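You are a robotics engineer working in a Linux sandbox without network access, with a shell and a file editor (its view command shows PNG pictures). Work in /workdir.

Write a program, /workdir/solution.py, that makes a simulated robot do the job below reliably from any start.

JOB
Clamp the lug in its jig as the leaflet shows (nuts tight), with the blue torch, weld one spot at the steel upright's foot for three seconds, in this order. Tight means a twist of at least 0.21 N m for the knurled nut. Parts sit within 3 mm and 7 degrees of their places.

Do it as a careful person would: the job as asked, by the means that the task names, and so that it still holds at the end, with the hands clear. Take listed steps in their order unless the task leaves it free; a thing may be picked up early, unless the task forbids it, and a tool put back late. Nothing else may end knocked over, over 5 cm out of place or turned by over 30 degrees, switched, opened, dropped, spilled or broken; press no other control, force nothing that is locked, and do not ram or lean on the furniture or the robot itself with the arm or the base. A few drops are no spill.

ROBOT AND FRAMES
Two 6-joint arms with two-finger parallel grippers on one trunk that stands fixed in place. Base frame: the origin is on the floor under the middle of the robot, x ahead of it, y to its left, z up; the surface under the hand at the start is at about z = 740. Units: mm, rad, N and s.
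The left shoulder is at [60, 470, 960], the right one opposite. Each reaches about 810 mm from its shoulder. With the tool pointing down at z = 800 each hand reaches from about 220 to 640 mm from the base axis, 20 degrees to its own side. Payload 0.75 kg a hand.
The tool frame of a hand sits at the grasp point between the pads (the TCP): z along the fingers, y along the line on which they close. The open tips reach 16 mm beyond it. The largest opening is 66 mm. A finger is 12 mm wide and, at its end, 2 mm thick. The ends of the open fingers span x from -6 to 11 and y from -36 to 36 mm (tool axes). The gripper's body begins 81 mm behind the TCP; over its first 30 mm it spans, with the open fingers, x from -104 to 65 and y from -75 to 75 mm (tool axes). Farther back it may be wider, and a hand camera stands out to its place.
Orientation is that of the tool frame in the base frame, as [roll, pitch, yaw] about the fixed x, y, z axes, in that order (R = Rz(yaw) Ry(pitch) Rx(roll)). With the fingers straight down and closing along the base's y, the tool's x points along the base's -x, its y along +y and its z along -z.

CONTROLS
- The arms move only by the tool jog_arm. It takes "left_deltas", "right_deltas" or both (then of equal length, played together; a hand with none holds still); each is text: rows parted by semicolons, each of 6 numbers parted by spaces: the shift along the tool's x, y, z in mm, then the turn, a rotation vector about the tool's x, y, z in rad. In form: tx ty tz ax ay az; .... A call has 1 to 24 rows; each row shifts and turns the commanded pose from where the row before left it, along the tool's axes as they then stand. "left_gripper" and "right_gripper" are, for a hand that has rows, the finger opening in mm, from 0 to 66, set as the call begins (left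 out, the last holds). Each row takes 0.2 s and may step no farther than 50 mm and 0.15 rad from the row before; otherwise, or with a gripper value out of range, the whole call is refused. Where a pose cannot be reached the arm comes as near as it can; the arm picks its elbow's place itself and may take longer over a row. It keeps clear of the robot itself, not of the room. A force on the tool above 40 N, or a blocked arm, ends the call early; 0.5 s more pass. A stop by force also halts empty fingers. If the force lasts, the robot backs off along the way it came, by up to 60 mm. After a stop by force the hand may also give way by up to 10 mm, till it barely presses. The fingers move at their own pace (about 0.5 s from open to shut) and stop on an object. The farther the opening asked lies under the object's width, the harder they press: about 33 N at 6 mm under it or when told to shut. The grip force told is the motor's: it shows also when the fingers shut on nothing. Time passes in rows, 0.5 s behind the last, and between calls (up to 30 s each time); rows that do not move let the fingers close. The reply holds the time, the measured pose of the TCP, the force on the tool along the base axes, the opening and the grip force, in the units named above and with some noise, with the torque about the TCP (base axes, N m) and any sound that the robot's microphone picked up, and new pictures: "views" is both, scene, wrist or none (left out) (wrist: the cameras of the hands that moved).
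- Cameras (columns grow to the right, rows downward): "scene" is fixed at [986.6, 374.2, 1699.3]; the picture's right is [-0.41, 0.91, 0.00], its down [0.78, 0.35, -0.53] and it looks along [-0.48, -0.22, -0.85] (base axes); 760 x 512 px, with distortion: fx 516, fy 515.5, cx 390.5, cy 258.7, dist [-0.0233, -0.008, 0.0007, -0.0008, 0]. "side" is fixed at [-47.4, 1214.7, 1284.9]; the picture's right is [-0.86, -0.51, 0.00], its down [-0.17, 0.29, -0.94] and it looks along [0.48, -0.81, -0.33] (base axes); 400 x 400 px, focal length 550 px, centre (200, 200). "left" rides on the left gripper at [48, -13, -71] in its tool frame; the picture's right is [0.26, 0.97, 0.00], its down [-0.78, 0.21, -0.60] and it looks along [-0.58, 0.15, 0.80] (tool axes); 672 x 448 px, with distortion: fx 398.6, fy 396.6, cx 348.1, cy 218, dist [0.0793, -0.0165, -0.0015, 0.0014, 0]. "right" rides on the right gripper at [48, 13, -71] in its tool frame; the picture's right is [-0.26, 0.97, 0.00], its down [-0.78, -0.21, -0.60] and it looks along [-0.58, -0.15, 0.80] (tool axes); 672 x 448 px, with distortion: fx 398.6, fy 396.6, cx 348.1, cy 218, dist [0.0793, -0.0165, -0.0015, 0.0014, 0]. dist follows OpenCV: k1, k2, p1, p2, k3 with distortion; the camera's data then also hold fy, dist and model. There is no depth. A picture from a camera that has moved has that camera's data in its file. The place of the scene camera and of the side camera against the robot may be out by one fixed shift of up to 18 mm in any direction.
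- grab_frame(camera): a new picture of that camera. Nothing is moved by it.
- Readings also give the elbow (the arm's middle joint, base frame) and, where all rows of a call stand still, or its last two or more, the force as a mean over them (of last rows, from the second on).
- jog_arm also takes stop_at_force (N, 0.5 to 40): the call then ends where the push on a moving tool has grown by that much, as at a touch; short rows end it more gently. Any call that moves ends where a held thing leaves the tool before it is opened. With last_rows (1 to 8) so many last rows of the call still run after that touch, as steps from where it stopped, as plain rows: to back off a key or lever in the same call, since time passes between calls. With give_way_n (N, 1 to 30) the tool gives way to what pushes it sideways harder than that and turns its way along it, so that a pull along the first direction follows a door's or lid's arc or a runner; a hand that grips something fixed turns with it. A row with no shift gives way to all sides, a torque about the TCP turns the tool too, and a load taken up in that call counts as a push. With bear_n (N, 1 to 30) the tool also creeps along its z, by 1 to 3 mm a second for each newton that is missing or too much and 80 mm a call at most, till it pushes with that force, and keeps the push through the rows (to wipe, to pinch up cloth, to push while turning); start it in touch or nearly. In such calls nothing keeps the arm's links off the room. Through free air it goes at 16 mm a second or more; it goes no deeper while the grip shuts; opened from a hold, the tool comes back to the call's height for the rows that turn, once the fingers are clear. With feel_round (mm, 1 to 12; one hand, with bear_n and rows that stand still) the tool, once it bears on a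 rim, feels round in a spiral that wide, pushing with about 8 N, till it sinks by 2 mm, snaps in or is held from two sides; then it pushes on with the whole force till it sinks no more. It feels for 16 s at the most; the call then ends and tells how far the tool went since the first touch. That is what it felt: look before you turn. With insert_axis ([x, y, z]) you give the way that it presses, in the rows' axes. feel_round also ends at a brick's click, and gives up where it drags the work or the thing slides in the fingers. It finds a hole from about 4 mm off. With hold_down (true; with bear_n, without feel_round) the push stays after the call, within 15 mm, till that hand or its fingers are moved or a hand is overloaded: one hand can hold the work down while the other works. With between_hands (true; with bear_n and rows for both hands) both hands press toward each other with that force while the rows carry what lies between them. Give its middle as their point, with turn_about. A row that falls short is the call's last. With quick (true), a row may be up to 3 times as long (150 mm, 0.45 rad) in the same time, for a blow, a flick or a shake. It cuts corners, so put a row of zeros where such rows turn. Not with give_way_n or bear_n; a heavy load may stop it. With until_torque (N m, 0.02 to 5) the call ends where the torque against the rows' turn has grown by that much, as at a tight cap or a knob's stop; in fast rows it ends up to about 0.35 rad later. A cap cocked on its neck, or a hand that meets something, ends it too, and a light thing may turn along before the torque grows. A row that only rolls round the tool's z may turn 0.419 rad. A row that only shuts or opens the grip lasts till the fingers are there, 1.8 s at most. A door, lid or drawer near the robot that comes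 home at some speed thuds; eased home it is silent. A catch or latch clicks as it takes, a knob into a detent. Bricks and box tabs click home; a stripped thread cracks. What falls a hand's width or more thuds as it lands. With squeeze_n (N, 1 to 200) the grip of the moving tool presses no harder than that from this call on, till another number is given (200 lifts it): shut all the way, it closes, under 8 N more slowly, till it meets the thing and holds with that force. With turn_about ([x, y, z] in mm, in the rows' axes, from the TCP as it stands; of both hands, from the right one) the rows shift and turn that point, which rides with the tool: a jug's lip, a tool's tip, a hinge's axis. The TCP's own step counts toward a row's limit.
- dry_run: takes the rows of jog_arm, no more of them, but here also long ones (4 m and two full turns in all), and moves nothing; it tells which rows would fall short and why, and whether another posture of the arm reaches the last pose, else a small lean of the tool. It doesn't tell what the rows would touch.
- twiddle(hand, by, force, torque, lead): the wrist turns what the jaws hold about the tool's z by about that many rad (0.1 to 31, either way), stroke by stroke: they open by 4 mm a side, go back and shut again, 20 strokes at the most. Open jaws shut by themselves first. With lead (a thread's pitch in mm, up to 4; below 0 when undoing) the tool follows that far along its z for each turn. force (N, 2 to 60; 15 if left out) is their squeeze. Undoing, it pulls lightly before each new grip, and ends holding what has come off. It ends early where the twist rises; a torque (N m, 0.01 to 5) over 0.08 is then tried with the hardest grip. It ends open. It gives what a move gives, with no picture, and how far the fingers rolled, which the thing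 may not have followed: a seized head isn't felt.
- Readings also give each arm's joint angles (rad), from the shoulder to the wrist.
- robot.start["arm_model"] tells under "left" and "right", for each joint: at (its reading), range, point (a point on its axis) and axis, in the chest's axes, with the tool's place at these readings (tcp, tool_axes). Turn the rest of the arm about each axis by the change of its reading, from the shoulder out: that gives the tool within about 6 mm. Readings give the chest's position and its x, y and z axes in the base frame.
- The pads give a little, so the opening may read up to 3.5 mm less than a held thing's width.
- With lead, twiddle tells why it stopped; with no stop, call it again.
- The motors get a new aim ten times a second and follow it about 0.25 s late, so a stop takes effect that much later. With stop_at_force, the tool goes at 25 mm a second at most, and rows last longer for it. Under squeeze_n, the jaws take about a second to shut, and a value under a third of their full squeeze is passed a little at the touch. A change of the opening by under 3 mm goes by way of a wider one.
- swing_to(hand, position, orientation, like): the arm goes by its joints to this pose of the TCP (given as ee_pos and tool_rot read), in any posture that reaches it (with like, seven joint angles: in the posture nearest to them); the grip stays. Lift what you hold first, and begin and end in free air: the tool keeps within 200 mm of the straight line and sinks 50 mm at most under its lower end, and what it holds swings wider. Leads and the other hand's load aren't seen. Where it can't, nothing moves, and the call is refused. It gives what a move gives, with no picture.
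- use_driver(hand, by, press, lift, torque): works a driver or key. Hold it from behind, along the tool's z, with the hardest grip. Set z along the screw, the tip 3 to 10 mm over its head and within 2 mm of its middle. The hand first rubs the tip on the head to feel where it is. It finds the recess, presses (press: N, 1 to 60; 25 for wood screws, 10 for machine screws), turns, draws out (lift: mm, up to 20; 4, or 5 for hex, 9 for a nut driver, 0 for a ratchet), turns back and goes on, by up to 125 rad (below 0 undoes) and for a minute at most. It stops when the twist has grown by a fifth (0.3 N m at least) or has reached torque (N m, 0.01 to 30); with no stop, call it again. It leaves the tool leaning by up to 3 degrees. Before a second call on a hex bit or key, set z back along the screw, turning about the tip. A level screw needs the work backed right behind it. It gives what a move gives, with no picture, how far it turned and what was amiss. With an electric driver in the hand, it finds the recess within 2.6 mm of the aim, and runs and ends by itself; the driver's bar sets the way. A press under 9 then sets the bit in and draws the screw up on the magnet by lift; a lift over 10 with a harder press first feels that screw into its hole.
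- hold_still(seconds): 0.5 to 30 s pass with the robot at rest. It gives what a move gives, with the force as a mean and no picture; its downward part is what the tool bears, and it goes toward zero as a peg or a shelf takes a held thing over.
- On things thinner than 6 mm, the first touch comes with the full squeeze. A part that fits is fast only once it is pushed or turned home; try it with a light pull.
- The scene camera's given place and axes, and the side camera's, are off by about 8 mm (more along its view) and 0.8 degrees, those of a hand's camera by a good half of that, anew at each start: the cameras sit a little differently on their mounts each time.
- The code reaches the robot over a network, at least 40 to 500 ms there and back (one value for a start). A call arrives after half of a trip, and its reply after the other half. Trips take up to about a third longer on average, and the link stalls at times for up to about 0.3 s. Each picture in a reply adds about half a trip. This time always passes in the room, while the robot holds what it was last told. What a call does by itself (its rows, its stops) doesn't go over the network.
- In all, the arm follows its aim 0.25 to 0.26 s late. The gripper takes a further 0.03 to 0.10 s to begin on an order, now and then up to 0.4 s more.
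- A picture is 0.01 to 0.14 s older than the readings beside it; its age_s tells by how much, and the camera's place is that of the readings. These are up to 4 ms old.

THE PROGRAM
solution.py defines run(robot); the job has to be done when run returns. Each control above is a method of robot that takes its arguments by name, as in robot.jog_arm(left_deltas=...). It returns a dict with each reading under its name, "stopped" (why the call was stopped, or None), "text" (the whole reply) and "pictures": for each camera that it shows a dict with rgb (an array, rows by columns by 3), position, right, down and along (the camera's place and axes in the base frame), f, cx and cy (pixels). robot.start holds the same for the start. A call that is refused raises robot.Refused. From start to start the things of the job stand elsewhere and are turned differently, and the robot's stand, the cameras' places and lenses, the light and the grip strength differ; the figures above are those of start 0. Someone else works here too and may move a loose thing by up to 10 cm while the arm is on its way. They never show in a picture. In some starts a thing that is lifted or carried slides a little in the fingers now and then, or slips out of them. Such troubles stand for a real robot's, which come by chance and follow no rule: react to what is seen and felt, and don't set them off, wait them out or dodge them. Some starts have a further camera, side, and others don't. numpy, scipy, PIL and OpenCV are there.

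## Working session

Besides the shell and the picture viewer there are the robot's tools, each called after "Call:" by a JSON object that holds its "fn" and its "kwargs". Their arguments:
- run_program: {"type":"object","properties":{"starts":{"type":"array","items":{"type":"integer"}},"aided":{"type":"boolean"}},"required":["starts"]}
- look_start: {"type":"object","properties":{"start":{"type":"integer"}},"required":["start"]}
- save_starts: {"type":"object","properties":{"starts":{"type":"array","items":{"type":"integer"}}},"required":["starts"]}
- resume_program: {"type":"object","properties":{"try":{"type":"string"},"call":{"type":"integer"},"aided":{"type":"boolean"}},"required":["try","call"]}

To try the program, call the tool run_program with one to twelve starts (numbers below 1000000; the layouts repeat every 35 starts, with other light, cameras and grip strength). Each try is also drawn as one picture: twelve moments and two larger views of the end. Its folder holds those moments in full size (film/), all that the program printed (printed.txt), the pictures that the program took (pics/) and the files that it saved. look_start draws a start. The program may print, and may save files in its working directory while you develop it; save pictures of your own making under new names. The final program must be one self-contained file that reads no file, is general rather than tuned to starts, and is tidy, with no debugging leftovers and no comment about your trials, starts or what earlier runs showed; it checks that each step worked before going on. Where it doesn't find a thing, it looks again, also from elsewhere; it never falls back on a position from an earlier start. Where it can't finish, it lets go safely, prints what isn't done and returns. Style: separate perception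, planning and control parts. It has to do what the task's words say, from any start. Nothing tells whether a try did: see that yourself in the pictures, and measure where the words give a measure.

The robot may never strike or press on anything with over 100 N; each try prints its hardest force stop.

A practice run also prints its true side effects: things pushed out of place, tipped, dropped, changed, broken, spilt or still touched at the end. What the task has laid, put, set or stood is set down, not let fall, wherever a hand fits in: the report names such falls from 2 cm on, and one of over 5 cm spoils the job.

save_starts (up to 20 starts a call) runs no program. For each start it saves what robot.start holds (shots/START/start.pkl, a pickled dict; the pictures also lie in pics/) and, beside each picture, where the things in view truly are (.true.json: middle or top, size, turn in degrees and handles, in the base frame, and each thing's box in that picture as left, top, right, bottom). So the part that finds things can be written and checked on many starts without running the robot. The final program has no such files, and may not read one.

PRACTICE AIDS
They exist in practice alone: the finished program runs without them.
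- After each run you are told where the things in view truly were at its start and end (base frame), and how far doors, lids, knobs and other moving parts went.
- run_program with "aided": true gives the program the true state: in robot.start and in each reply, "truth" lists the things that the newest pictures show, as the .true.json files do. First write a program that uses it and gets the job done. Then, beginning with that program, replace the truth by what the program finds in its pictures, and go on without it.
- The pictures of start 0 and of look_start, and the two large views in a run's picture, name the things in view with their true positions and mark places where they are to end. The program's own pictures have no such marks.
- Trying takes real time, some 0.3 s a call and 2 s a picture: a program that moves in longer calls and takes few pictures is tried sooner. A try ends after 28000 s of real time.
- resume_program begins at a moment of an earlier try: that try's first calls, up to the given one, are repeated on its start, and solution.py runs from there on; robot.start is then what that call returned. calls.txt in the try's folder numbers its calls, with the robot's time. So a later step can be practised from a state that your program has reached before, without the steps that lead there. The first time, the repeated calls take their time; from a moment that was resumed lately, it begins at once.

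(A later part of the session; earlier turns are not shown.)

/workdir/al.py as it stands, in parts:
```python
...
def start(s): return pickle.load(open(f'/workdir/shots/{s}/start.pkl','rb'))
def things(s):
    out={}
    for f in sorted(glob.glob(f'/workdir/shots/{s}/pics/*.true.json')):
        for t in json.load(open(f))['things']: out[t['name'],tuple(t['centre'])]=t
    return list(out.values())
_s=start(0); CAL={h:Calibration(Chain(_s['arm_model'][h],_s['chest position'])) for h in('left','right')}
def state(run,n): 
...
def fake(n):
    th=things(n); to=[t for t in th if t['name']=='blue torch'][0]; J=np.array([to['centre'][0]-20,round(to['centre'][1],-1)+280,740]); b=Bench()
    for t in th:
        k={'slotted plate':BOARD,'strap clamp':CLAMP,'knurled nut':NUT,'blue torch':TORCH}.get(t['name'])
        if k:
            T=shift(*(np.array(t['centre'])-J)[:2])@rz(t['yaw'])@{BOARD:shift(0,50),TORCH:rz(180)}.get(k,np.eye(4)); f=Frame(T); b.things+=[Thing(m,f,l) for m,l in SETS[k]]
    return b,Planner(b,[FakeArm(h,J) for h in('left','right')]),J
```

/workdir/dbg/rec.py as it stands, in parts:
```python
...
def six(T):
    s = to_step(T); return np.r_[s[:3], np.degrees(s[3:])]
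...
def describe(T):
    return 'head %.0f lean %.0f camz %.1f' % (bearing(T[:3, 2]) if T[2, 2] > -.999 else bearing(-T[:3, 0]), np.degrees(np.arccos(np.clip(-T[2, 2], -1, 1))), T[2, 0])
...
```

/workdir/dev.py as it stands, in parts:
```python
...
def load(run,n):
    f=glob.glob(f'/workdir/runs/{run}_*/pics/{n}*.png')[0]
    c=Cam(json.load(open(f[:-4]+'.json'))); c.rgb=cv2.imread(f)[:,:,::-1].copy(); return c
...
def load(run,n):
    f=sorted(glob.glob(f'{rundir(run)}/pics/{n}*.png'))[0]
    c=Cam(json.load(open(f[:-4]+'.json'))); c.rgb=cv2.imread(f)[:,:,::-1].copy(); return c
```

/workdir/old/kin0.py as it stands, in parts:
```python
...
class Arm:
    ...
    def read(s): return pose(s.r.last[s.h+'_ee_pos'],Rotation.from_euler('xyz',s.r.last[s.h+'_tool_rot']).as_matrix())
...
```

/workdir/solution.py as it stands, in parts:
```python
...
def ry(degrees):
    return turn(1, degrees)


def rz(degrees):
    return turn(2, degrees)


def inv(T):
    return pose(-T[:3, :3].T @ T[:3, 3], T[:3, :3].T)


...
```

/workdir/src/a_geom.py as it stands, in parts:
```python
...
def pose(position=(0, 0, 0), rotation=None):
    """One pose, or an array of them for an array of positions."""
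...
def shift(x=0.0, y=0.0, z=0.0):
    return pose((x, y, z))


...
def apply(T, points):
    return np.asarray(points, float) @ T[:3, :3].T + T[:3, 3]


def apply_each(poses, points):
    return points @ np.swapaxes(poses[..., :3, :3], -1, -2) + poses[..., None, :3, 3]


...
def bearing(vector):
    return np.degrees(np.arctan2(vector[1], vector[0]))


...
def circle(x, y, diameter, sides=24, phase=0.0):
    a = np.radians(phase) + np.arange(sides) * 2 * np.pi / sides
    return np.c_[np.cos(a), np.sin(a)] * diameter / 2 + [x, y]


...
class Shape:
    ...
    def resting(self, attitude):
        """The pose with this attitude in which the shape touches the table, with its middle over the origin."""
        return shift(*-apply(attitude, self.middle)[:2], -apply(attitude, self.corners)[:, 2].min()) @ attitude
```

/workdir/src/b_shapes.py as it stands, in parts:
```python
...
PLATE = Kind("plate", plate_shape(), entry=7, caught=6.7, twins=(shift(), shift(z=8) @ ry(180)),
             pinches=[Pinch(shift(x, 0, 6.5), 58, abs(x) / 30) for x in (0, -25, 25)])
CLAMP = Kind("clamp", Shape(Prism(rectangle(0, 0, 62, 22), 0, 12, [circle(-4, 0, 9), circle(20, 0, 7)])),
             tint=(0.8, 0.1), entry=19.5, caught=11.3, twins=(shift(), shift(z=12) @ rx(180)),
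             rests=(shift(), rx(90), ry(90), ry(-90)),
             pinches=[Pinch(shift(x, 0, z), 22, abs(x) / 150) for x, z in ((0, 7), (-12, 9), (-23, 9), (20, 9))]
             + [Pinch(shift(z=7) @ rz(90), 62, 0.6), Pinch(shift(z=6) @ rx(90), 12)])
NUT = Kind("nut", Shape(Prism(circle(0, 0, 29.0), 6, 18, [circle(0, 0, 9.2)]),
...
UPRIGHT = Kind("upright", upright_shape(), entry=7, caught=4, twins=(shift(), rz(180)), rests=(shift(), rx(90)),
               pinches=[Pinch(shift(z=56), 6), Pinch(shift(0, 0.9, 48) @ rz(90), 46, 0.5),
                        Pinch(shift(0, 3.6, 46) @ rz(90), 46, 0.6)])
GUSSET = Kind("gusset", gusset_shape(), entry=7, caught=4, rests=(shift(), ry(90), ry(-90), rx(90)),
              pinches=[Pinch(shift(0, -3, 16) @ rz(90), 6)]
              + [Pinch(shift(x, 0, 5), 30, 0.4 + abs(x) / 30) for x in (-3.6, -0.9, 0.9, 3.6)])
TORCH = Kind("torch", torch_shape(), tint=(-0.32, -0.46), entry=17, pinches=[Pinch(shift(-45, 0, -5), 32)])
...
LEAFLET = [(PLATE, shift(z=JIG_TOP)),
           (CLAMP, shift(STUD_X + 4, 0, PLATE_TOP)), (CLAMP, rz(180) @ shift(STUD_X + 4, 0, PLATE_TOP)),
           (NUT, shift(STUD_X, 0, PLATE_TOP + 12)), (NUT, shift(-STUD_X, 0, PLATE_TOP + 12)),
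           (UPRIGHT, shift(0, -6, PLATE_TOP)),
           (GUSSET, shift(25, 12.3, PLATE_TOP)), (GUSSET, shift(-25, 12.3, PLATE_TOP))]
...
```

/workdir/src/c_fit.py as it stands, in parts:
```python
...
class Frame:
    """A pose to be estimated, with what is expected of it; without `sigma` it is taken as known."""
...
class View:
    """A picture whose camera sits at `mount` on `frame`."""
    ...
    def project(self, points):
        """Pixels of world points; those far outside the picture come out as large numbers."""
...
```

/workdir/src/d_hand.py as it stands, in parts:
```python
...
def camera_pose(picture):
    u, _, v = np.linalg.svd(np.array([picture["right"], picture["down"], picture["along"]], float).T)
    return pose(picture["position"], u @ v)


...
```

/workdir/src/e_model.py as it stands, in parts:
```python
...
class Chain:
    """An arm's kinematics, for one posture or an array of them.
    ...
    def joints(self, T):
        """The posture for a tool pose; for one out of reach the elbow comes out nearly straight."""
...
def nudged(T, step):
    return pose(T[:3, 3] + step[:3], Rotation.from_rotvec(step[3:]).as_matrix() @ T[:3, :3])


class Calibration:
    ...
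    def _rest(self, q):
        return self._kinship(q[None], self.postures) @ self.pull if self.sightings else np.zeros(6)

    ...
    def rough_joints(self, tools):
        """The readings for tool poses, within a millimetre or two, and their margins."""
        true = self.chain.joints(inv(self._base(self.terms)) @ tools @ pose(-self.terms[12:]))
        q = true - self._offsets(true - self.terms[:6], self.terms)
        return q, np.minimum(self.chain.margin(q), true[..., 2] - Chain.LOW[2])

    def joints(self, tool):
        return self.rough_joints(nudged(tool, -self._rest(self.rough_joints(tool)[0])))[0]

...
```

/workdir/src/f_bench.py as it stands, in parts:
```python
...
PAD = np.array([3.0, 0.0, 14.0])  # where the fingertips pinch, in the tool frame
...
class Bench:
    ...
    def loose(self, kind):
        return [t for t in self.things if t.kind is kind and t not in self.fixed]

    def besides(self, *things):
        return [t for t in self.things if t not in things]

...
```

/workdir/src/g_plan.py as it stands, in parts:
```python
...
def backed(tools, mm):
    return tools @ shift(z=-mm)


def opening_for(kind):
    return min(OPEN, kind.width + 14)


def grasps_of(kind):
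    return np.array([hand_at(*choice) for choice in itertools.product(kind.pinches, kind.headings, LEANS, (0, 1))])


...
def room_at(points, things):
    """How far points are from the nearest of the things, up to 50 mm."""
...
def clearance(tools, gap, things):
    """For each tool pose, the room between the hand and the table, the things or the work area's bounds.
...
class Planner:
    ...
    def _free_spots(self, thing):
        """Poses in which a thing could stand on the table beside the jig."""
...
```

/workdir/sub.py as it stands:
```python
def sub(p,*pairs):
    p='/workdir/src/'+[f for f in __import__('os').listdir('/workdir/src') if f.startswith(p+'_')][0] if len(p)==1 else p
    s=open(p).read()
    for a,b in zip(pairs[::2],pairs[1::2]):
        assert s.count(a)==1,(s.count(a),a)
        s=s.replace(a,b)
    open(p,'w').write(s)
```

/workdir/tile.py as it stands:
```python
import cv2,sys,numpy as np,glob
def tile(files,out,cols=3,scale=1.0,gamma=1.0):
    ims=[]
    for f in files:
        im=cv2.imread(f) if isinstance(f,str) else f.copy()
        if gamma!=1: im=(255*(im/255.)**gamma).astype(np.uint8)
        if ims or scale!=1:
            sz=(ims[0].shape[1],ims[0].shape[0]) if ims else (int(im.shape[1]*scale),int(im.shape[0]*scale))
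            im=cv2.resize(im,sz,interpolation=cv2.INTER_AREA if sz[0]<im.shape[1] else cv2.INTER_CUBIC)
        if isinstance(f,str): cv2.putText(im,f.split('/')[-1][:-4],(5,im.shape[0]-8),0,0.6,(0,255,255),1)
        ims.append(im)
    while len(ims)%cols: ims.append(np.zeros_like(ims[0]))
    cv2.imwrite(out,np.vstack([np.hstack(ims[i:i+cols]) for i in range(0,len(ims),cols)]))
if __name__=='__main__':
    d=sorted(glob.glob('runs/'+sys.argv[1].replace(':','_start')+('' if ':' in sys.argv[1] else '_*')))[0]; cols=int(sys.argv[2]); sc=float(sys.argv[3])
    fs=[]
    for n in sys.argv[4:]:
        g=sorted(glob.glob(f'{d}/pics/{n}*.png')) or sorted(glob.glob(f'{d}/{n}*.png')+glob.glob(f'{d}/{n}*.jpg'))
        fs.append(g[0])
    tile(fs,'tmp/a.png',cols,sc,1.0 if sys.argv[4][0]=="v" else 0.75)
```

```bash
cd /workdir; python3 - <<'E'
from sub import sub
sub('g','''        points = points[room_at(points + [0, 0, 8], self.bench.besides(thing)) > thing.shape.radius + 15]
''','',
'''        return (pose(points)[:, None] @ np.array(attitudes)).reshape(-1, 4, 4)
''','''        spots = (pose(points)[:, None] @ np.array(attitudes)).reshape(-1, 4, 4)
        box = np.linspace(thing.shape.corners.min(0), thing.shape.corners.max(0), 4)
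        return spots[room_at(apply_each(spots, np.array(list(itertools.product(*box.T)))), self.bench.besides(thing)).min(1) > 20]
''')
sub('b',"rz(90), 46, 0.5)","rz(90), 46, 2.5)","rz(90), 46, 0.6)","rz(90), 46, 2.6)","30, 0.4 + abs(x) / 30)","30, 2.4 + abs(x) / 30)","62, 0.6)","62, 1.2)")
sub('g',"(kind.rests, 9.0)","(kind.rests, 12.0)")
E
export OMP_NUM_THREADS=1; (N='range(0,35,2)' python3 - < tmp/plan.py > tmp/o1 2>&1 &  N='range(1,35,2)' python3 - < tmp/plan.py > tmp/o2 2>&1; wait); cat tmp/o1 tmp/o2
```

```text
0 [495.  20.] pL35f:24 c2L35f:11 cL20f:35 nR41f:15 (L41/84) nR28f:41 (L0/150) uL28f:28 gL20f:12 gL10f:22 w-0.05 5s
2 [445. -80.] pL20f:36>pR28f:29 cL20f:29>cR28f:30 cL28f:09 nR28f:37 (R10/144) nR35f:39 (R0/150) uL28f:29>uR35f:30 gL28f:33>gL49f:16 gL28f:30>gL45f:29 w0.03 13s
4 [495. -30.] pL45f:07 c4L10:17>c2R35f:15 c4L41f:06 nR41f:26 (R35/78) nR28f:32 (R0/150) uL41f:06 gL20f:36>gL49f:13 gL20:12 w-0.01 9s
6 [495.  20.] pL35f:24 c2L35f:11 cL28f:38 nR41f:15 (L41/84) nR28f:41 (L0/150) uL20:19 gL20f:32>gL41f:24 gL10:49>gL35f:32 w-0.05 7s
8 [445. -80.] pL20f:31>pR28f:29 c4R28f:26 c3L28:13 nR28f:37 (R10/144) nR35f:43 (R0/150) uL20f:34>uR35f:41 gL35f:32>gL49f:16 gL45f:33>gL45f:29 w0.03 9s
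10 [495. -30.] pL45f:07 cL0:30>c2R35f:15 c2L41f:11>cL28f:22 nR41f:26 (R35/78) nR28f:33 (R0/150) uL49f:12 gL20f:25>gL49f:13 gL10:43>gL41f:28 w-0.01 11s
12 [545.  20.] pL41f:13 cL20f:36>c2L55:01 cL28f:29 nR35f:42>nL45f:08 (L45/42) nR28f:30 (L20/144) uL35f:07 gL28f:32>gL49f:05 gL20f:33>gL41f:24 w-0.04 12s
14 [545.  20.] pL41f:13 cL20f:28>c2L55:01 cL20f:22 nL45f:08 (L45/42) nR28f:30 (L20/144) uL41f:05 gL20f:30>gL49f:05 gL20f:12 w-0.04 8s
16 [445. -80.] pL20f:44>pR10f:26 c1R28f:25 cL41f:08~c3L28:13 nR28f:37 (R10/144) nR35f:43 (R0/150) uL20f:27>uR35f:41 gL20f:33>gL49f:16 gL20f:41>gL45f:29 w0.03 16s
18 [495. -30.] pL41f:06 c2R35f:15 cL28f:22 nR41f:26 (R35/78) nR28f:33 (R0/150) uL49f:09 gL28f:17>gL49f:13 gL20:32>gL41f:28 w-0.01 9s
20 [445.  20.] pL35f:33 c1L35f:22 cL20f:37 nR35f:27 (L35/114) nR28f:33 (L0/144) uL20f:30 gL35f:31>gL35f:34 gL20f:30>gL35f:34 w-0.05 10s
22 [445.  20.] pL35f:33 c1L20f:12 cL20f:37 nR35f:27 (L35/114) nR28f:33 (L0/144) uL20f:34 gL20f:32>gL35f:34 gL20f:39>gL35f:34 w-0.05 9s
24 [445. -30.] pL35f:17 c2L41f:07 c4L35f:11 nR28f:34 (R28/114) nR35f:33 (L0/144) uL45f:26 gL28:10 gL20f:29>gL35f:38 w-0.05 8s
26 [495. -30.] pL45f:07 cL20f:37>c2R35f:15 cL28f:30>cL28f:22 nR41f:26 (R35/78) nR28f:31 (R0/150) uL41f:05 gL28f:32>gL49f:13 gL20f:36>gL41f:28 w-0.01 13s
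28 [495.  20.] pL20:14 cL20f:32>c2L35f:11 cL10:29 nR41f:15 (L41/84) nR28f:35 (L0/150) uL35f:32 gL28f:34>gL41f:24 gL20f:43>gL35f:32 w-0.05 13s
30 [495. -30.] pL45f:07 cL20f:37>c2R35f:15 cL28f:22 nR41f:26 (R35/78) nR28f:33 (R0/150) uL45f:09 gL28f:34>gL49f:13 gL20f:38>gL41f:28 w-0.01 10s
32 [545.  20.] pL41f:13 cL20f:33>c2L55:01 cL41f:02~c4L28f:31>cL28f:29 nR35f:42>nL45f:08 (L45/42) nR28f:30 (L20/144) uL35f:05 gL10:37>gL49f:05 gL10:35>gL41f:24 w-0.04 18s
34 [445.  20.] pL35f:33 cL28f:15 cL20f:37 nR35f:27 (L35/114) nR28f:33 (L0/144) uL28f:40 gL20f:31 gL20f:44 w-0.05 6s
1 [495. -30.] pL45f:07 cL20f:37>c2R35f:15 c4L35f:11 nR41f:26 (R35/78) nR28f:33 (R0/150) uL41f:14 gL35:06 gL20:12 w-0.01 7s
3 [495. -30.] pL45f:07 cL20f:29>c2R35f:15 cL28f:21>cL28f:22 nR41f:26 (R35/78) nR28f:33 (R0/150) uL10:59>uR35f:33 gL20f:34>gL49f:13 gL20f:42>gL41f:28 w-0.01 14s
5 [495. -30.] pL35f:04 cL28f:22>c2R35f:15 cL35f:18 nR41f:26 (R35/78) nR28f:33 (R0/150) uL49f:16 gL35f:07 gL28:21 w-0.01 6s
7 [495. -30.] pL45f:07 c2R35f:15 c2L41f:11>cL28f:22 nR41f:26 (R35/78) nR28f:33 (R0/150) uL0:54>uR35f:33 gL0:50>gL49f:13 gL0:49>gL41f:28 w-0.01 10s
9 [545.  20.] pL41f:13 cL20f:33>c2L55:01 cL20f:24 nL45f:08 (L45/42) nR28f:30 (L20/144) uL49f:23 gL20f:33>gL49f:05 gL20f:12 w-0.04 8s
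11 [495. -30.] pL20f:38>pR35f:13 cL20f:35>c2R35f:15 cL28f:25>cL28f:22 nR41f:26 (R35/78) nR28f:33 (R0/150) uL49f:16 gL28f:30>gL49f:13 gL28f:21>gL41f:28 w-0.01 14s
13 [445. -80.] pL20f:28>pR28f:20 cR28f:31 c1L41f:16>cR20f:31 nR28f:31 (R10/144) nR35f:32 (R0/150) uL35f:40>uR35f:30 gL35:08 gL20:08 w0.03 7s
15 [445. -30.] pL20f:09 c2R41f:08 cL10:22 nR28f:34 (R28/114) nR35f:33 (L0/144) uL49f:26 gL20:09 gL20f:34>gL35f:38 w-0.05 6s
17 [445.  20.] pL35f:33 c1L35f:22 cL20f:37 nR35f:27 (L35/114) nR28f:33 (L0/144) uL20f:34 gL35f:32>gL35f:34 gL20f:34>gL35f:34 w-0.05 9s
19 [545. -80.] FAIL-plate c2R35:15 cL28f:26>cR28f:26 nR41f:22 (R41/78) nR28f:37 (R0/150) uL28f:30>uR35f:36 gL0:29>g2R35f:21 gL0:22>g2R28f:27 w0.71 12s
21 [445.  20.] pL35f:33 c1L35f:22 c4L45:03 nR35f:27 (L35/114) nR28f:33 (L0/144) uL20f:36 gL28f:35 gL20f:44 w-0.05 6s
23 [445.  20.] pL35f:26 cL28f:15 cL10f:10 nR35f:27 (L35/114) nR28f:33 (L0/144) uL35f:42 gL28f:35 gL10f:36 w-0.05 8s
25 [445.  20.] pL35f:33 c1L35f:22 cL20f:37 nL35f:26 (L35/114) nR28f:33 (L0/144) uL28f:32 gL20:09 gL10f:41>gL35f:34 w-0.05 7s
27 [495. -30.] pL45f:07 cL20f:35>c2R35f:15 cL20f:18 nR41f:26 (R35/78) nR28f:33 (R0/150) uL41f:14 gL35f:07 gL28f:22 w-0.01 7s
29 [545.  20.] pL41f:13 cL20f:44>c2L55:01 cL28f:26 nR35f:42>nL45f:08 (L45/42) nR28f:30 (L20/144) uL0:37>uL49f:23 gL20f:30>gL49f:05 gL0:30>gL41f:24 w-0.04 15s
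31 [445. -80.] pL20f:44>pR10f:26 cL20f:36>cR28f:29 c1L41f:22>cR20f:31 nR28f:37 (R10/144) nR35f:43 (R0/150) uL20f:27>uR35f:41 gL20f:30>gL49f:16 gL20:08 w0.03 12s
33 [495.  20.] pL35f:24 c1L35f:07 c4L20:27>cL28f:35 nR41f:15 (L41/84) nR28f:41 (L0/150) uL20f:21 gL28f:19 gL28f:35 w-0.05 10s
```

```bash
cd /workdir; cat > tmp/x.py <<'E'
from al import *
ims=[]
for n in (19,32,2,0):
    b,P,J=fake(n); p=start(n)['pictures']['scene']; v=View(p,Frame(pose(-J)@camera_pose(p)))
    X,Y=np.meshgrid(np.arange(350,-350,-2.),np.arange(660,-660,-2.),indexing='ij')
    px=v.project(np.c_[X.ravel(),Y.ravel(),0*X.ravel()]).reshape(*X.shape,2).astype(np.float32)
    im=cv2.remap(v.rgb[:,:,::-1].copy(),px,None,cv2.INTER_LINEAR)
    for x in range(-300,301,100):
        for y in range(-600,601,100): cv2.circle(im,((660-y)//2,(350-x)//2),1,(0,0,255),-1)
    ims.append(im)
cv2.imwrite('tmp/a.png',np.vstack([np.hstack(ims[:2]),np.hstack(ims[2:])]))
print([(t['name']) for t in things(19)])
E
python3 - < tmp/x.py
```

```text
['slotted plate', 'steel upright', 'gusset', 'strap clamp', 'gusset', 'strap clamp', 'knurled nut', 'knurled nut', 'blue torch', 'blue torch trigger', 'slotted board']
```

View /workdir/tmp/a.png

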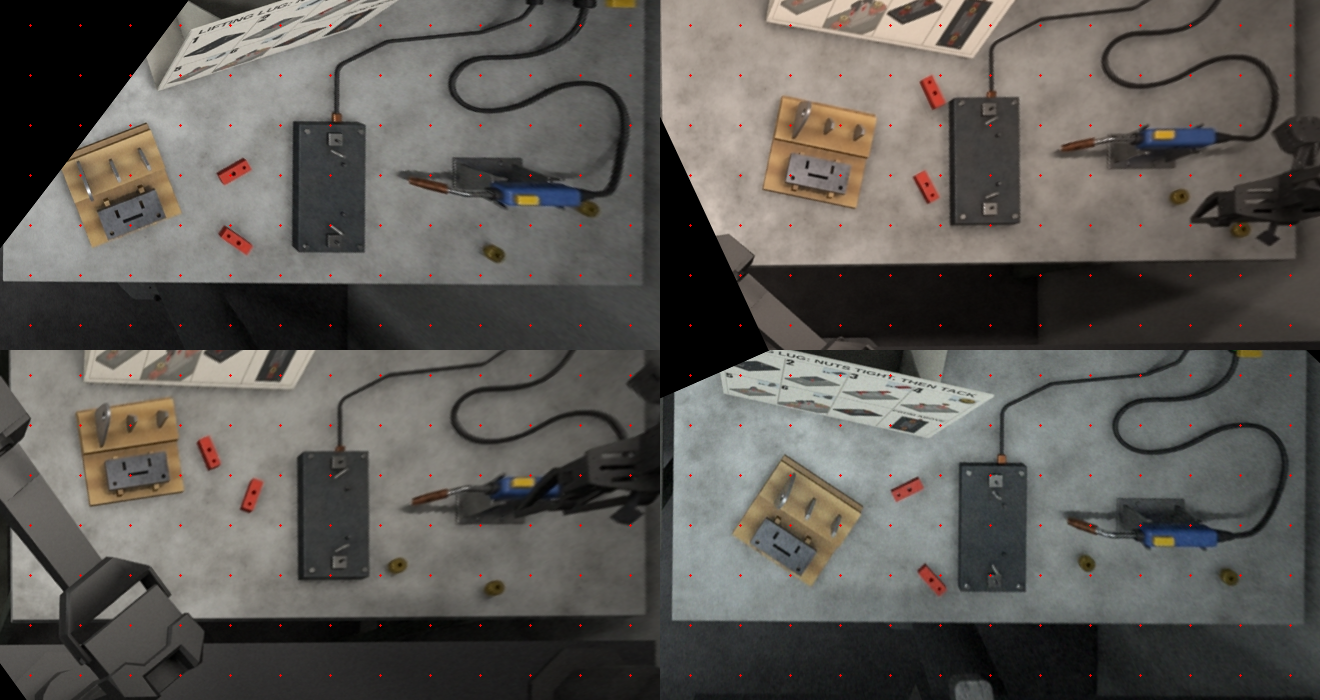

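```bash
cd /workdir; python3 - <<'E'
from sub import sub
s=open('src/g_plan.py').read()
a=s.index("        points = np.array(list(itertools.product(range(-130, 91, 44)"); b=s.index("    def _first_move")
s=s[:a]+'''        size = (int(3000 / len(thing.kind.twins) ** 0.7), len(rests))
        spots = pose(CHANCE.uniform((-140, -200, 0), (80, 300, 0), size + (3,))) @ rz(CHANCE.uniform(0, 360, size))
        spots = (spots @ np.array([thing.shape.resting(rest) for rest in rests])).reshape(-1, 4, 4)
        box = np.linspace(thing.shape.corners.min(0), thing.shape.corners.max(0), 5)
        points = apply_each(spots, np.array(list(itertools.product(*box.T))))
        room = np.minimum(room_at(points, self.bench.besides(thing)), points[..., 0] - TABLE_EDGE)
        return spots[room.min(1) > 14]

'''+s[b:]
open('src/g_plan.py','w').write(s)
sub('g',"MOVE_COST = 0.3  #","TABLE_EDGE = -185.0  # its x on the robot's side\nMOVE_COST = 1.5  #",
"others).max(0)}","others).max(0) * 2}","(kind.rests[:1], 2.4), (kind.rests, 12.0)","(kind.rests[:1], 6), (kind.rests, 16)")
sub('b',"rz(90), 46, 2.5)","rz(90), 46, 4)","rz(90), 46, 2.6)","rz(90), 46, 4.1)","30, 2.4 + abs(x) / 30)","30, 4 + abs(x) / 30)","62, 1.2)","62, 2)")
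E
export OMP_NUM_THREADS=1; (N='range(0,35,2)' python3 - < tmp/plan.py > tmp/o1 2>&1 &  N='range(1,35,2)' python3 - < tmp/plan.py > tmp/o2 2>&1; wait); cat tmp/o1 tmp/o2 | sed -E 's/ n[LR].*\) u/ u/' | sort -k2,3
```

```text
17 [445.  20.] pL35f:33 c1L35f:22 cL20f:37 uL20f:34 gL35f:32>gL35f:37 gL20f:34>gL35f:41 w-0.05 13s
20 [445.  20.] pL35f:33 c1L35f:22 cL20f:37 uL20f:30 gL35f:31>gL35f:37 gL20f:30>gL35f:41 w-0.05 13s
21 [445.  20.] pL35f:33 c1L35f:22 c4L45:03 uL20f:36 gL28f:35 gL20f:44 w-0.05 7s
22 [445.  20.] pL35f:33 c1L20f:12 cL20f:37 uL20f:34 gL20f:32>gL35f:37 gL20f:42>gL35f:41 w-0.05 11s
23 [445.  20.] pL35f:26 c1L28f:19 cL10f:10 uL35f:42 gL28f:35 gL10f:36 w-0.05 6s
25 [445.  20.] pL35f:33 c1L35f:22 cL20f:37 uL28f:32 gL20:09 gL10f:41>gL35f:41 w-0.05 9s
34 [445.  20.] pL35f:33 c1L28f:19 cL20f:37 uL28f:40 gL20f:31 gL20f:44 w-0.05 5s
15 [445. -30.] pL20f:09 c2R35f:05 c3L10f:20 uL49f:26 gL20:09 gL20f:34>gL35f:38 w-0.05 8s
24 [445. -30.] pL35f:17 c2L41f:07 c4L35f:11 uL45f:26 gL28:10 gL20f:29>gL35f:38 w-0.05 7s
13 [445. -80.] pL20f:50>pR28f:20 cR28f:31 c1L41f:16>cR20f:32 uL35f:43>uR35f:30 gL35:08 gL20:08 w0.03 9s
16 [445. -80.] pL20f:28>pR20f:33 c1R28f:25 cL41f:08~cL28f:09 uL20f:27>uR35f:40 gL20f:33>gL49f:16 gL20f:38>gL45f:29 w0.03 26s
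2 [445. -80.] pL10f:40>pR20f:27 cL20f:37>cR28f:32 cL28f:09 uL28f:29>uR35f:31 gL28f:38>gL49f:16 gL28f:30>gL45f:29 w0.03 18s
31 [445. -80.] pL20f:31>pR28f:25 cL20f:29>cR28f:32 c1L41f:22>cR20f:34 uL20f:27>uR35f:32 gL20f:35>gL49f:16 gL20:08 w0.03 15s
8 [445. -80.] pL20f:35>pR20f:26 c4R28f:26 c3L28:13 uL20f:39>uR35f:31 gL35f:37>gL49f:16 gL45f:33>gL45f:29 w0.03 17s
0 [495.  20.] pL35f:24 c2L35f:11 cL28f:38 uL28f:28 gL20f:12 gL10f:22 w-0.05 6s
28 [495.  20.] pL20:14 cL20f:32>c2L35f:11 cL10:29 uL35f:32 gL28f:38>gL41f:24 gL20f:43>gL35f:37 w-0.05 16s
33 [495.  20.] pL35f:24 c2L41:14 c4L20:27>cL28f:38 uL20f:21 gL28f:19 gL28f:35 w-0.05 9s
6 [495.  20.] pL35f:24 c2L35f:11 cL28f:38 uL28:15 gL20f:32>gL41f:24 gL10:43>gL35f:37 w-0.05 12s
1 [495. -30.] pL45f:07 cL20f:30>c2R35f:15 c4L35f:11 uL41f:14 gL35:06 gL28:19 w-0.01 8s
10 [495. -30.] pL45f:07 cL0:30>c2R35f:15 c2L41f:11>cR28f:27 uL49f:12 gL20f:25>gL49f:13 gL10:41>gL41f:28 w-0.01 15s
11 [495. -30.] pL20f:47>pL41f:06 cL20f:41>c2R35f:15 cL28f:25>cR35f:21 uL49f:16 gL28f:30>gL49f:13 gL28f:21>gL41f:28 w-0.01 21s
18 [495. -30.] pL45f:07 c2R35f:15 cL28f:22 uL49f:09 gL28f:17>gL49f:13 gL20:37>gL41f:28 w-0.01 13s
26 [495. -30.] pL45f:07 cL20f:40>c2R35f:15 cL28f:32>cR28f:24 uL41f:05 gL28f:32>gL49f:13 gL20f:36>gL41f:28 w-0.01 15s
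27 [495. -30.] pL45f:07 c2R45:04 c3L20f:23 uL45f:15 gL35f:07 gL28f:22 w-0.01 6s
3 [495. -30.] pL45f:07 cL20f:29>c2R35f:15 cL28f:21>cR28f:24 uL10:59>uR35f:36 gL20f:34>gL49f:13 gL20f:40>gL41f:28 w-0.01 19s
30 [495. -30.] pL45f:07 cL20f:33>c2R35f:15 cL28f:22 uL45f:09 gL28f:34>gL49f:13 gL20f:38>gL41f:28 w-0.01 14s
4 [495. -30.] pL45f:07 c4L20:29>c2R35f:15 c4L41f:06 uL41f:06 gL20f:36>gL49f:13 gL28:17 w-0.01 13s
5 [495. -30.] p1L35f:11 cL20f:22>c2R35f:15 cL35f:18 uL49f:16 gL35f:07 gL28:21 w-0.01 8s
7 [495. -30.] pL45f:07 c2R35f:15 c2L41f:11>cR28f:27 uL0:54>uR35f:31 gL0:50>gL49f:13 gL0:47>gL41f:28 w-0.01 15s
12 [545.  20.] pL41f:13 cL20f:36>c2L55:01 cL28f:29 uL41f:06 gL28f:31>gL49f:05 gL20f:36>gL41f:24 w-0.04 23s
14 [545.  20.] pL41f:13 cL20f:28>c2L55:01 c3L20f:25 uL41f:05 gL20f:30>gL49f:05 gL20f:12 w-0.04 16s
29 [545.  20.] pL41f:13 cL20f:37>c2L55:01 cL28f:26 uL35:01 gL20f:30>gL49f:05 gL0:30>gL41f:24 w-0.04 18s
32 [545.  20.] pL41f:13 cL20f:33>c2L55:01 cL41f:02~c1L20:25>cL28f:29 uL35f:05 gL10:37>gL49f:05 gL10:35>gL41f:24 w-0.04 30s
9 [545.  20.] pL41f:13 cL20f:37>c2L55:01 cL20f:24 uL49f:23 gL20f:33>gL49f:05 gL20f:12 w-0.04 15s
19 [545. -80.] FAIL-plate c2R35:15 cL28f:26>cR35f:23 uL28f:30>uR35f:37 gL0:24>g2R35f:21 gL0:22>g2R28f:23 w0.71 24s
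```

```bash
cd /workdir; python3 - <<'E'
from sub import sub
sub('e',"HIGH = np.array([2.0, 1.405, 2.6, 1.9, 2.15, 3.0])\n","HIGH = np.array([2.0, 1.44, 2.6, 1.9, 2.15, 3.0])\n    LEAN = 1.40  # the upper arm leans no farther; what it lacks to HIGH is made up by canting the hand\n",
'''    def joints(self, tool):
        return self.rough_joints(nudged(tool, -self._rest(self.rough_joints(tool)[0])))[0]
''','''    def joints(self, tool):
        """The readings for one tool pose. At the end of its reach the hand is canted about the fingertips."""
        tool = nudged(tool, -self._rest(self.rough_joints(tool)[0]))
        pivot, cants = pose(apply(tool, PAD)) @ rz(bearing(tool[:3, 1])), np.linspace(-8, 8, 65)
        postures = self.rough_joints(pivot @ ry(cants) @ inv(pivot) @ tool)[0]
        return postures[np.argmin(postures[:, 1].clip(Chain.LEAN) + 0.003 * abs(cants))]
''')
sub('f',"PAD = np.array([3.0, 0.0, 14.0])  # where the fingertips pinch, in the tool frame\n","")
sub('d',"# Corners of the finger on","PAD = np.array([3.0, 0.0, 14.0])  # where the fingertips pinch, in the tool frame\n# Corners of the finger on")
sub('g','''            room = clearance(np.array([tools[apt], backed(tools[apt], 25)]), opening_for(pinch), things).min(0)
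''','''            room = np.min([clearance(backed(tools[apt], mm), gap, things)
                           for mm, gap in ((0, pinch.width), (0, opening_for(pinch)), (25, opening_for(pinch)))], 0)
''',
"return postures[np.argmax(postures[:, 2] > 0.42)].clip(Chain.LOW, Chain.HIGH)","return postures[np.argmax((postures[:, 2] > 0.42) & (postures[:, 1] < Chain.LEAN))].clip(Chain.LOW, Chain.HIGH)")
E
cat > tmp/x.py <<'E'
from al import *
b,P,J=fake(19); t=b.loose(PLATE)[0]; o=b.besides(t)
print(six(t.place),[six(c.place) for c in b.loose(CLAMP)])
g,p=grasps_of(PLATE)
for pl in (t.place,LEAFLET[0][1],shift(-60,110),shift(-60,115)@rz(10)):
    s=P._strains(PLATE,pl[None],o)[0].min(0); print([(k//len(g),PLATE.pinches.index(p[k%len(g)]),describe(g[k%len(g)]),round(float(s[k]),1)) for k in np.argsort(s).tolist()[:4] if s[k]<99], np.isfinite(s).reshape(2,-1).sum(1))
sp=P._free_spots(t,PLATE.rests); print(len(sp), np.array([six(s)[[0,1,5]] for s in sp if 0<s[1,3]<160]))
print(start(0)['arm_model']['left']['range'])
E
python3 - < tmp/x.py
```

```text
[-50. 392.  20.   0.   0. -68.] [array([-110.,  180.,    0.,    0.,    0.,   56.]), array([ 26., 185.,   0.,   0.,   0., -60.])]
[(0, 0, 'head 0 lean 35 camz 0.6', 0.3), (0, 2, 'head 0 lean 35 camz 0.6', 0.3), (0, 1, 'head 0 lean 35 camz 0.6', 0.3), (0, 1, 'head 180 lean 35 camz 0.6', 0.3)] [82  0]
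[(1, 1, 'head 0 lean 35 camz 0.6', 0.3), (1, 0, 'head 0 lean 35 camz 0.6', 0.3), (1, 0, 'head 0 lean 28 camz 0.5', 0.3), (1, 1, 'head 0 lean 28 camz 0.5', 0.3)] [ 0 35]
[(0, 1, 'head 0 lean 20 camz 0.3', 0.3), (0, 1, 'head 0 lean 28 camz 0.5', 0.4), (0, 0, 'head 0 lean 20 camz 0.3', 0.4), (0, 0, 'head 0 lean 28 camz 0.5', 0.4)] [22  7]
[(0, 1, 'head 0 lean 20 camz 0.3', 0.4), (0, 1, 'head 0 lean 28 camz 0.5', 0.4), (0, 0, 'head 0 lean 20 camz 0.3', 0.5), (0, 0, 'head 0 lean 28 camz 0.5', 0.5)] [26 14]
147 []
[[-3.05433, 3.05433], [-1.81514, 1.22173], [0.0, 0.0], [0.03491, 3.10669], [-3.05433, 3.05433], [-1.8326, 2.19911], [-3.05433, 3.05433]]
```

```bash
cd /workdir; python3 - <<'E'
from sub import sub
s=open('src/g_plan.py').read()
a=s.index("        size = (int(3000"); b=s.index("    def _first_move")
s=s[:a]+'''        cells = np.moveaxis(np.mgrid[-400:400:4, -400:400:4, 8:60:20], 0, -1)
        free = (room_at(cells, self.bench.besides(thing)) > 9).all(-1) & (cells[..., 0, 0] > TABLE_EDGE + 10)
        spots = pose(CHANCE.uniform((-140, -200, 0), (80, 300, 0), (20000, 3))) @ rz(CHANCE.uniform(0, 360, 20000))
        spots = spots @ CHANCE.choice(np.array([thing.shape.resting(rest) for rest in rests]), len(spots))
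        for point in itertools.product(*np.linspace(thing.shape.corners.min(0), thing.shape.corners.max(0), 6).T):
            spots = spots[free[tuple(np.round(apply_each(spots, np.array([point]))[:, 0, :2].T / 4 + 100).astype(int))]]
        return spots[:int(2000 * len(rests) / len(thing.kind.twins) ** 0.6)]

'''+s[b:]
open('src/g_plan.py','w').write(s)
E
export OMP_NUM_THREADS=1; (N='[19,14,16]' python3 - < tmp/plan.py > tmp/o1 2>&1 &  N='[32,2,3,10]' python3 - < tmp/plan.py > tmp/o2 2>&1; wait); cat tmp/o1 tmp/o2
```

```text
19 [545. -80.] pL20f:25>pR28f:16 c2R35:19 cL28f:30>cR28f:29 nR41f:26 (R41/84) nR35f:30 (R0/150) uL28f:30>uR35f:33 gL35f:30~gL35f:30~gL35f:31~gL35f:31~gL28f:34>gL62:01 w0.57 113s
14 [545.  20.] pL41f:17 cL20f:31>c2L55:04 cL20f:22 nL45f:11 (L45/54) nR28f:34 (L20/144) uL41f:05 gL20f:31>gL49f:08 gL28f:19 w-0.05 10s
16 [445. -80.] p1L45f:03 c1R28f:25 cL41f:08~cL28f:12 nR28f:37 (R10/144) nR35f:47 (R0/150) uL20f:27>uR35f:42 gL20f:33>gL49f:20 gL20f:42>gL41f:31 w0.03 21s
32 [545.  20.] pL41f:17 cL20f:37>c2L55:04 cL41f:06~cL28f:27>cL28f:33 nR55:06 (L45/54) nR28f:34 (L20/144) uL35f:05 gL10:41>gL49f:08 gL10:39>gL41f:27 w-0.05 33s
2 [445. -80.] p1L45f:03 cL20f:31>cR28f:35 cL28f:12 nR28f:37 (R10/144) nR35f:39 (R0/150) uL28f:29>uR35f:34 gL28f:31>gL49f:20 gL28f:30>gL41f:31 w0.03 19s
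3 [495. -30.] pL45f:11 cL20f:32>c2R35f:19 cL28f:21>cR28f:27 nR35f:28 (R35/84) nR35f:37 (R0/150) uL10:48>uR35f:33 gL20f:34>gL49f:16 gL20f:32>gL41f:31 w-0.01 19s
10 [495. -30.] pL45f:11 cL0:33>c2R35f:19 c2L41f:15>cL28f:26 nR35f:28 (R35/84) nR35f:37 (R0/150) uL49f:12 gL20f:25>gL49f:16 gL10:49>gL41f:31 w-0.01 23s
```

```bash
cd /workdir; ls runs | tr '\n' ' '; cat > tmp/x.py <<'E'
from al import *
import collections
c=collections.Counter()
for f in sorted(glob.glob('runs/*/log.pkl')):
    try: L=pickle.load(open(f,'rb'))
    except Exception as e: continue
    for e in L:
        r=e['reply']
        if r.get('heard'): c[f[5:8],str(r['heard'])[:150]]+=1
        if r.get('stopped'): c['stop',__import__('re').sub(r'[\d.]+','#',r['stopped'])[:120]]+=1
for k,v in c.items(): print(k,v)
E
python3 - < tmp/x.py; grep -h "stroke left" runs/017_start3/printed.txt | head -30 | cut -c1-40,100-
```

```text
003_start9 004_start0 005_start17 005_start25 006_start17 007_start17 008_start17 009_start10 009_start2 009_start6 009_start9 010_start17 011_start2 011_start3 012_start4 012_start9 013_start4 014_start4 015_start4 015_start9 016_start12 016_start4 017_start0 017_start10 017_start14 017_start17 017_start2 017_start3 018_start0 019_start17 316 stroke left 6.52 twist 0.17 gap 28.8TRUE [73.  0. 55.] 33.0 0
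322 stroke left 6.25 twist 0.19 gap 28.8UE [73.  0. 55.] -46.0 0
328 stroke left 5.92 twist 0.08 gap 28.8 [73.  0. 54.] 136.0 0
332 stroke left 5.62 twist 0.15 gap 29.0RUE [73.  0. 54.] 136.0 0
335 stroke left 5.31 twist 0.18 gap 29.2E [73.  0. 54.] 51.0 0
338 stroke left 5.03 twist 0.13 gap 29.5UE [73.  0. 54.] -35.0 0
341 stroke left 4.77 twist 0.17 gap 29.0RUE [73.  0. 53.] 159.0 0
347 stroke left 4.43 twist 0.19 gap 28.8UE [73.  0. 53.] 159.0 0
352 stroke left 4.14 twist 0.17 gap 28.8UE [73.  0. 53.] 75.0 0
358 stroke left 3.90 twist 0.14 gap 28.5 [73.  0. 52.] -104.0 0
362 stroke left 3.54 twist 0.13 gap 28.5 [73.  0. 52.] -104.0 0
365 stroke left 3.27 twist 0.17 gap 28.5UE [73.  0. 52.] 167.0 0
368 stroke left 2.90 twist 0.14 gap 28.8UE [73.  0. 51.] -9.0 0
371 stroke left 2.59 twist 0.16 gap 29.0RUE [73.  0. 51.] -9.0 0
377 stroke left 2.40 twist 0.17 gap 29.2[73.  0. 51.] -95.0 0
383 stroke left 2.12 twist 0.10 gap 29.0 [73.  0. 51.] 178.0 0
386 stroke left 1.74 twist 0.15 gap 29.0UE [73.  0. 50.] 2.0 0
390 stroke left 1.47 twist 0.17 gap 29.0 [73.  0. 50.] 2.0 0
393 stroke left 1.14 twist 0.14 gap 28.5E [73.  0. 50.] -83.0 0
396 stroke left 0.87 twist 0.18 gap 28.5[73.  0. 49.] 105.0 0
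399 stroke left 0.61 twist 0.13 gap 28.5E [73.  0. 49.] 105.0 0
405 stroke left 0.23 twist 0.24 gap 29.0 [73.  0. 49.] 17.0 0
411 stroke left 0.12 twist 0.21 gap 28.5TRUE [73.  0. 49.] -24.0 0
414 stroke left 0.10 twist 0.30 gap 29.2UE [73.  0. 49.] -30.0 0
417 stroke left 0.06 twist 0.31 gap 29.2E [73.  0. 49.] -30.0 0
420 stroke left 0.09 twist 0.35 gap 29.2 [73.  0. 49.] -30.0 0
423 stroke left 0.08 twist 0.33 gap 29.0E [73.  0. 49.] -31.0 0
426 stroke left 0.03 twist 0.42 gap 29.2UE [73.  0. 49.] -31.0 0
429 stroke left 0.13 twist 0.38 gap 29.0E [73.  0. 49.] -31.0 0
433 stroke left 0.05 twist 0.31 gap 29.2UE [73.  0. 49.] -32.0 0Traceback (most recent call last):
  File "<stdin>", line 8, in <module>
KeyError: 'reply'
```

```bash
cd /workdir; sed -i "s/r=e\['reply'\]/r=e.get('reply',e.get('r',e))/" tmp/x.py; python3 - < tmp/x.py; grep -il "click\|hiss\|crackl" runs/*/printed.txt runs/*/calls.txt; grep -ih "click\|hiss\|crackl" runs/00*/printed.txt | cut -c1-250 | head; ls runs/008_start17 | head -20
```

```text
runs/010_start17/printed.txt
calls.txt
film
film.png
log.pkl
pics
printed.txt
solution.py
state_0171_stroke.pkl
state_0186_stroke.pkl
state_0191_stroke.pkl
v0161a_nut.png
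v0166a_nut.png
v0171a_nut.png
v0176a_nut.png
v0181a_nut.png
v0186a_nut.png
v0191a_nut.png
v0196a_nut.png
v0201a_nut.png
v0206a_nut.pngTraceback (most recent call last):
  File "<stdin>", line 8, in <module>
AttributeError: 'list' object has no attribute 'get'
```

```bash
cd /workdir; cut -c1-230 runs/010_start17/printed.txt | grep -v '^\s*$' | tail -32
```

```text
left_joint angles: [1.121, 0.768, 0.0, 1.215, -0.55, 0.56, -0.52]
left_elbow: [168.9, 244.0, 1134.0]
right_ee_pos: [353.3, -140.2, 870.2]
right_tool_rot: [-2.431, -0.049, 0.447]
right_force: [-1.4, -3.2, -1.8]
right_mean force: [-1.21, -3.81, -2.37]
right_moment: [-0.03, -0.22, 0.28]
right_finger_gap: 31.6
right_finger_force: 32.9
right_joint angles: [0.548, 0.396, 0.0, 1.869, 0.895, 0.972, 2.66]
right_elbow: [205.8, -381.1, 1214.2]
left joints allow a turn about the tool's z of: [2.443, -3.491]
chest position: [0.1, -0.0, 960.1]
chest axes: [[1.0, 0.0, -0.0001], [0.0, 1.0, 0.0001], [0.0001, -0.0001, 1.0]]
stops so far: 1
323 torch in jig [ -54.92 -122.04  114.75   37.57   37.52   34.57] H [  44.41   -0.57   32.7  -171.77    0.06  -47.73] ['0.12 1', '0.73 225', '0.00 0', '0.70 302'] moved [array([ 1.61,  0.91,  0.22, -0.09,  0.57,  0.06]), array([-
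329 hover tool [ 461.78 -314.    860.82] err [-0.16  1.85  2.36  0.63  0.31  0.24] lag [  4.  34.  -8. -19. -32.   2.] F [ 0.7  0.5 -1.7] M [-0.05  0.1  -0.01] gap 31.6
330 right torch doubt 0.9 0.23 moved [-0.82  0.85  3.38  0.58 -0.09 -0.11] sup 0.85 63 sd [0.35 1.   1.24 0.52 0.25 0.15] 0.3s
    held [  44.18   -0.04   32.55 -173.36   -0.24  -47.79] sup 0.81 224 world [ 461.33 -258.45  860.61    0.44   -2.66   89.56]
[([465.0, -258.0, 836.0], -90.0, 1), ([464.0, -258.0, 875.0], None, None), ([613.0, -411.0, 764.0], None, None)]
331 hover tool [ 460.66 -315.51  841.41] err [-1.46  0.04 -1.26 -0.06 -0.01 -0.15] lag [  2.  36. -29. -21. -19.   3.] F [-3.3 -0.7 -2. ] M [-0.01  0.03  0.  ] gap 31.6
332 right torch doubt 0.7 0.20 moved [ 0.44 -0.47  0.71  0.07  0.16  0.09] sup 0.85 50 sd [0.54 0.93 1.84 0.61 0.46 0.31] 0.3s
    held [  44.12   -0.1    32.75 -173.29   -0.01  -48.32] sup 0.81 225 world [ 460.93 -261.73  837.27    0.12   -0.33   90.27]
[([464.0, -262.0, 815.0], -89.0, 1), ([464.0, -260.0, 854.0], None, None), ([615.0, -412.0, 760.0], None, None)]
333 z10 tool [ 461.41 -314.56  831.47] err [-0.67  1.08  0.91  0.02 -0.14 -0.13] lag [ -0.  40. -20. -21. -18.   1.] F [ 1.2  1.2 -1.2] M [-0.1   0.08  0.02] gap 31.6
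334 z4 tool [ 461.28 -315.34  824.23] err [-0.8   0.29 -0.33 -0.17  0.11 -0.25] lag [  1.  37. -29. -16. -18.  -5.] F [-2.4  0.5 -3. ] M [-0.08  0.07 -0.04] gap 31.6
335 z0 tool [ 462.24 -314.67  822.84] err [ 0.16  0.97  2.28  0.01 -0.1  -0.2 ] lag [  0.  42. -26. -18. -22.  -5.] F [-4.3 -1.   1.2] M [0.06 0.16 0.04] gap 31.6
336 z-2 tool [ 462.74 -314.38  822.83] err [ 0.66  1.25  4.27  0.01 -0.25 -0.23] lag [ -0.  46. -25. -16. -23.  -9.] F [-4.7 -1.2  2.2] M [ 0.09  0.1  -0.04] gap 31.6
337 open tool [ 464.05 -314.41  822.82] err [ 1.97  1.23  4.26  0.08 -0.5  -0.26] lag [  0.  45. -23. -19. -20.  -5.] F [-3.9  0.4  0.2] M [-0.06  0.08  0.01] gap 49.6
340 right torch_seated at [ 462.83 -259.81  817.21    0.47   -0.32   89.81] moved [ 0.77  1.09  1.44  0.07  0.23 -0.15] sup ['0.81 254', '0.69 183']
[([466.0, -260.0, 796.0], -90.0, 0), ([466.0, -259.0, 835.0], None, None), ([617.0, -412.0, 756.0], None, None)]
calls 344 pics 82 wait 323 total 360
```

```bash
cd /workdir; grep -i "click\|heard\|hiss" runs/010_start17/printed.txt | cut -c1-200 | head
```

```text
heard: click
```

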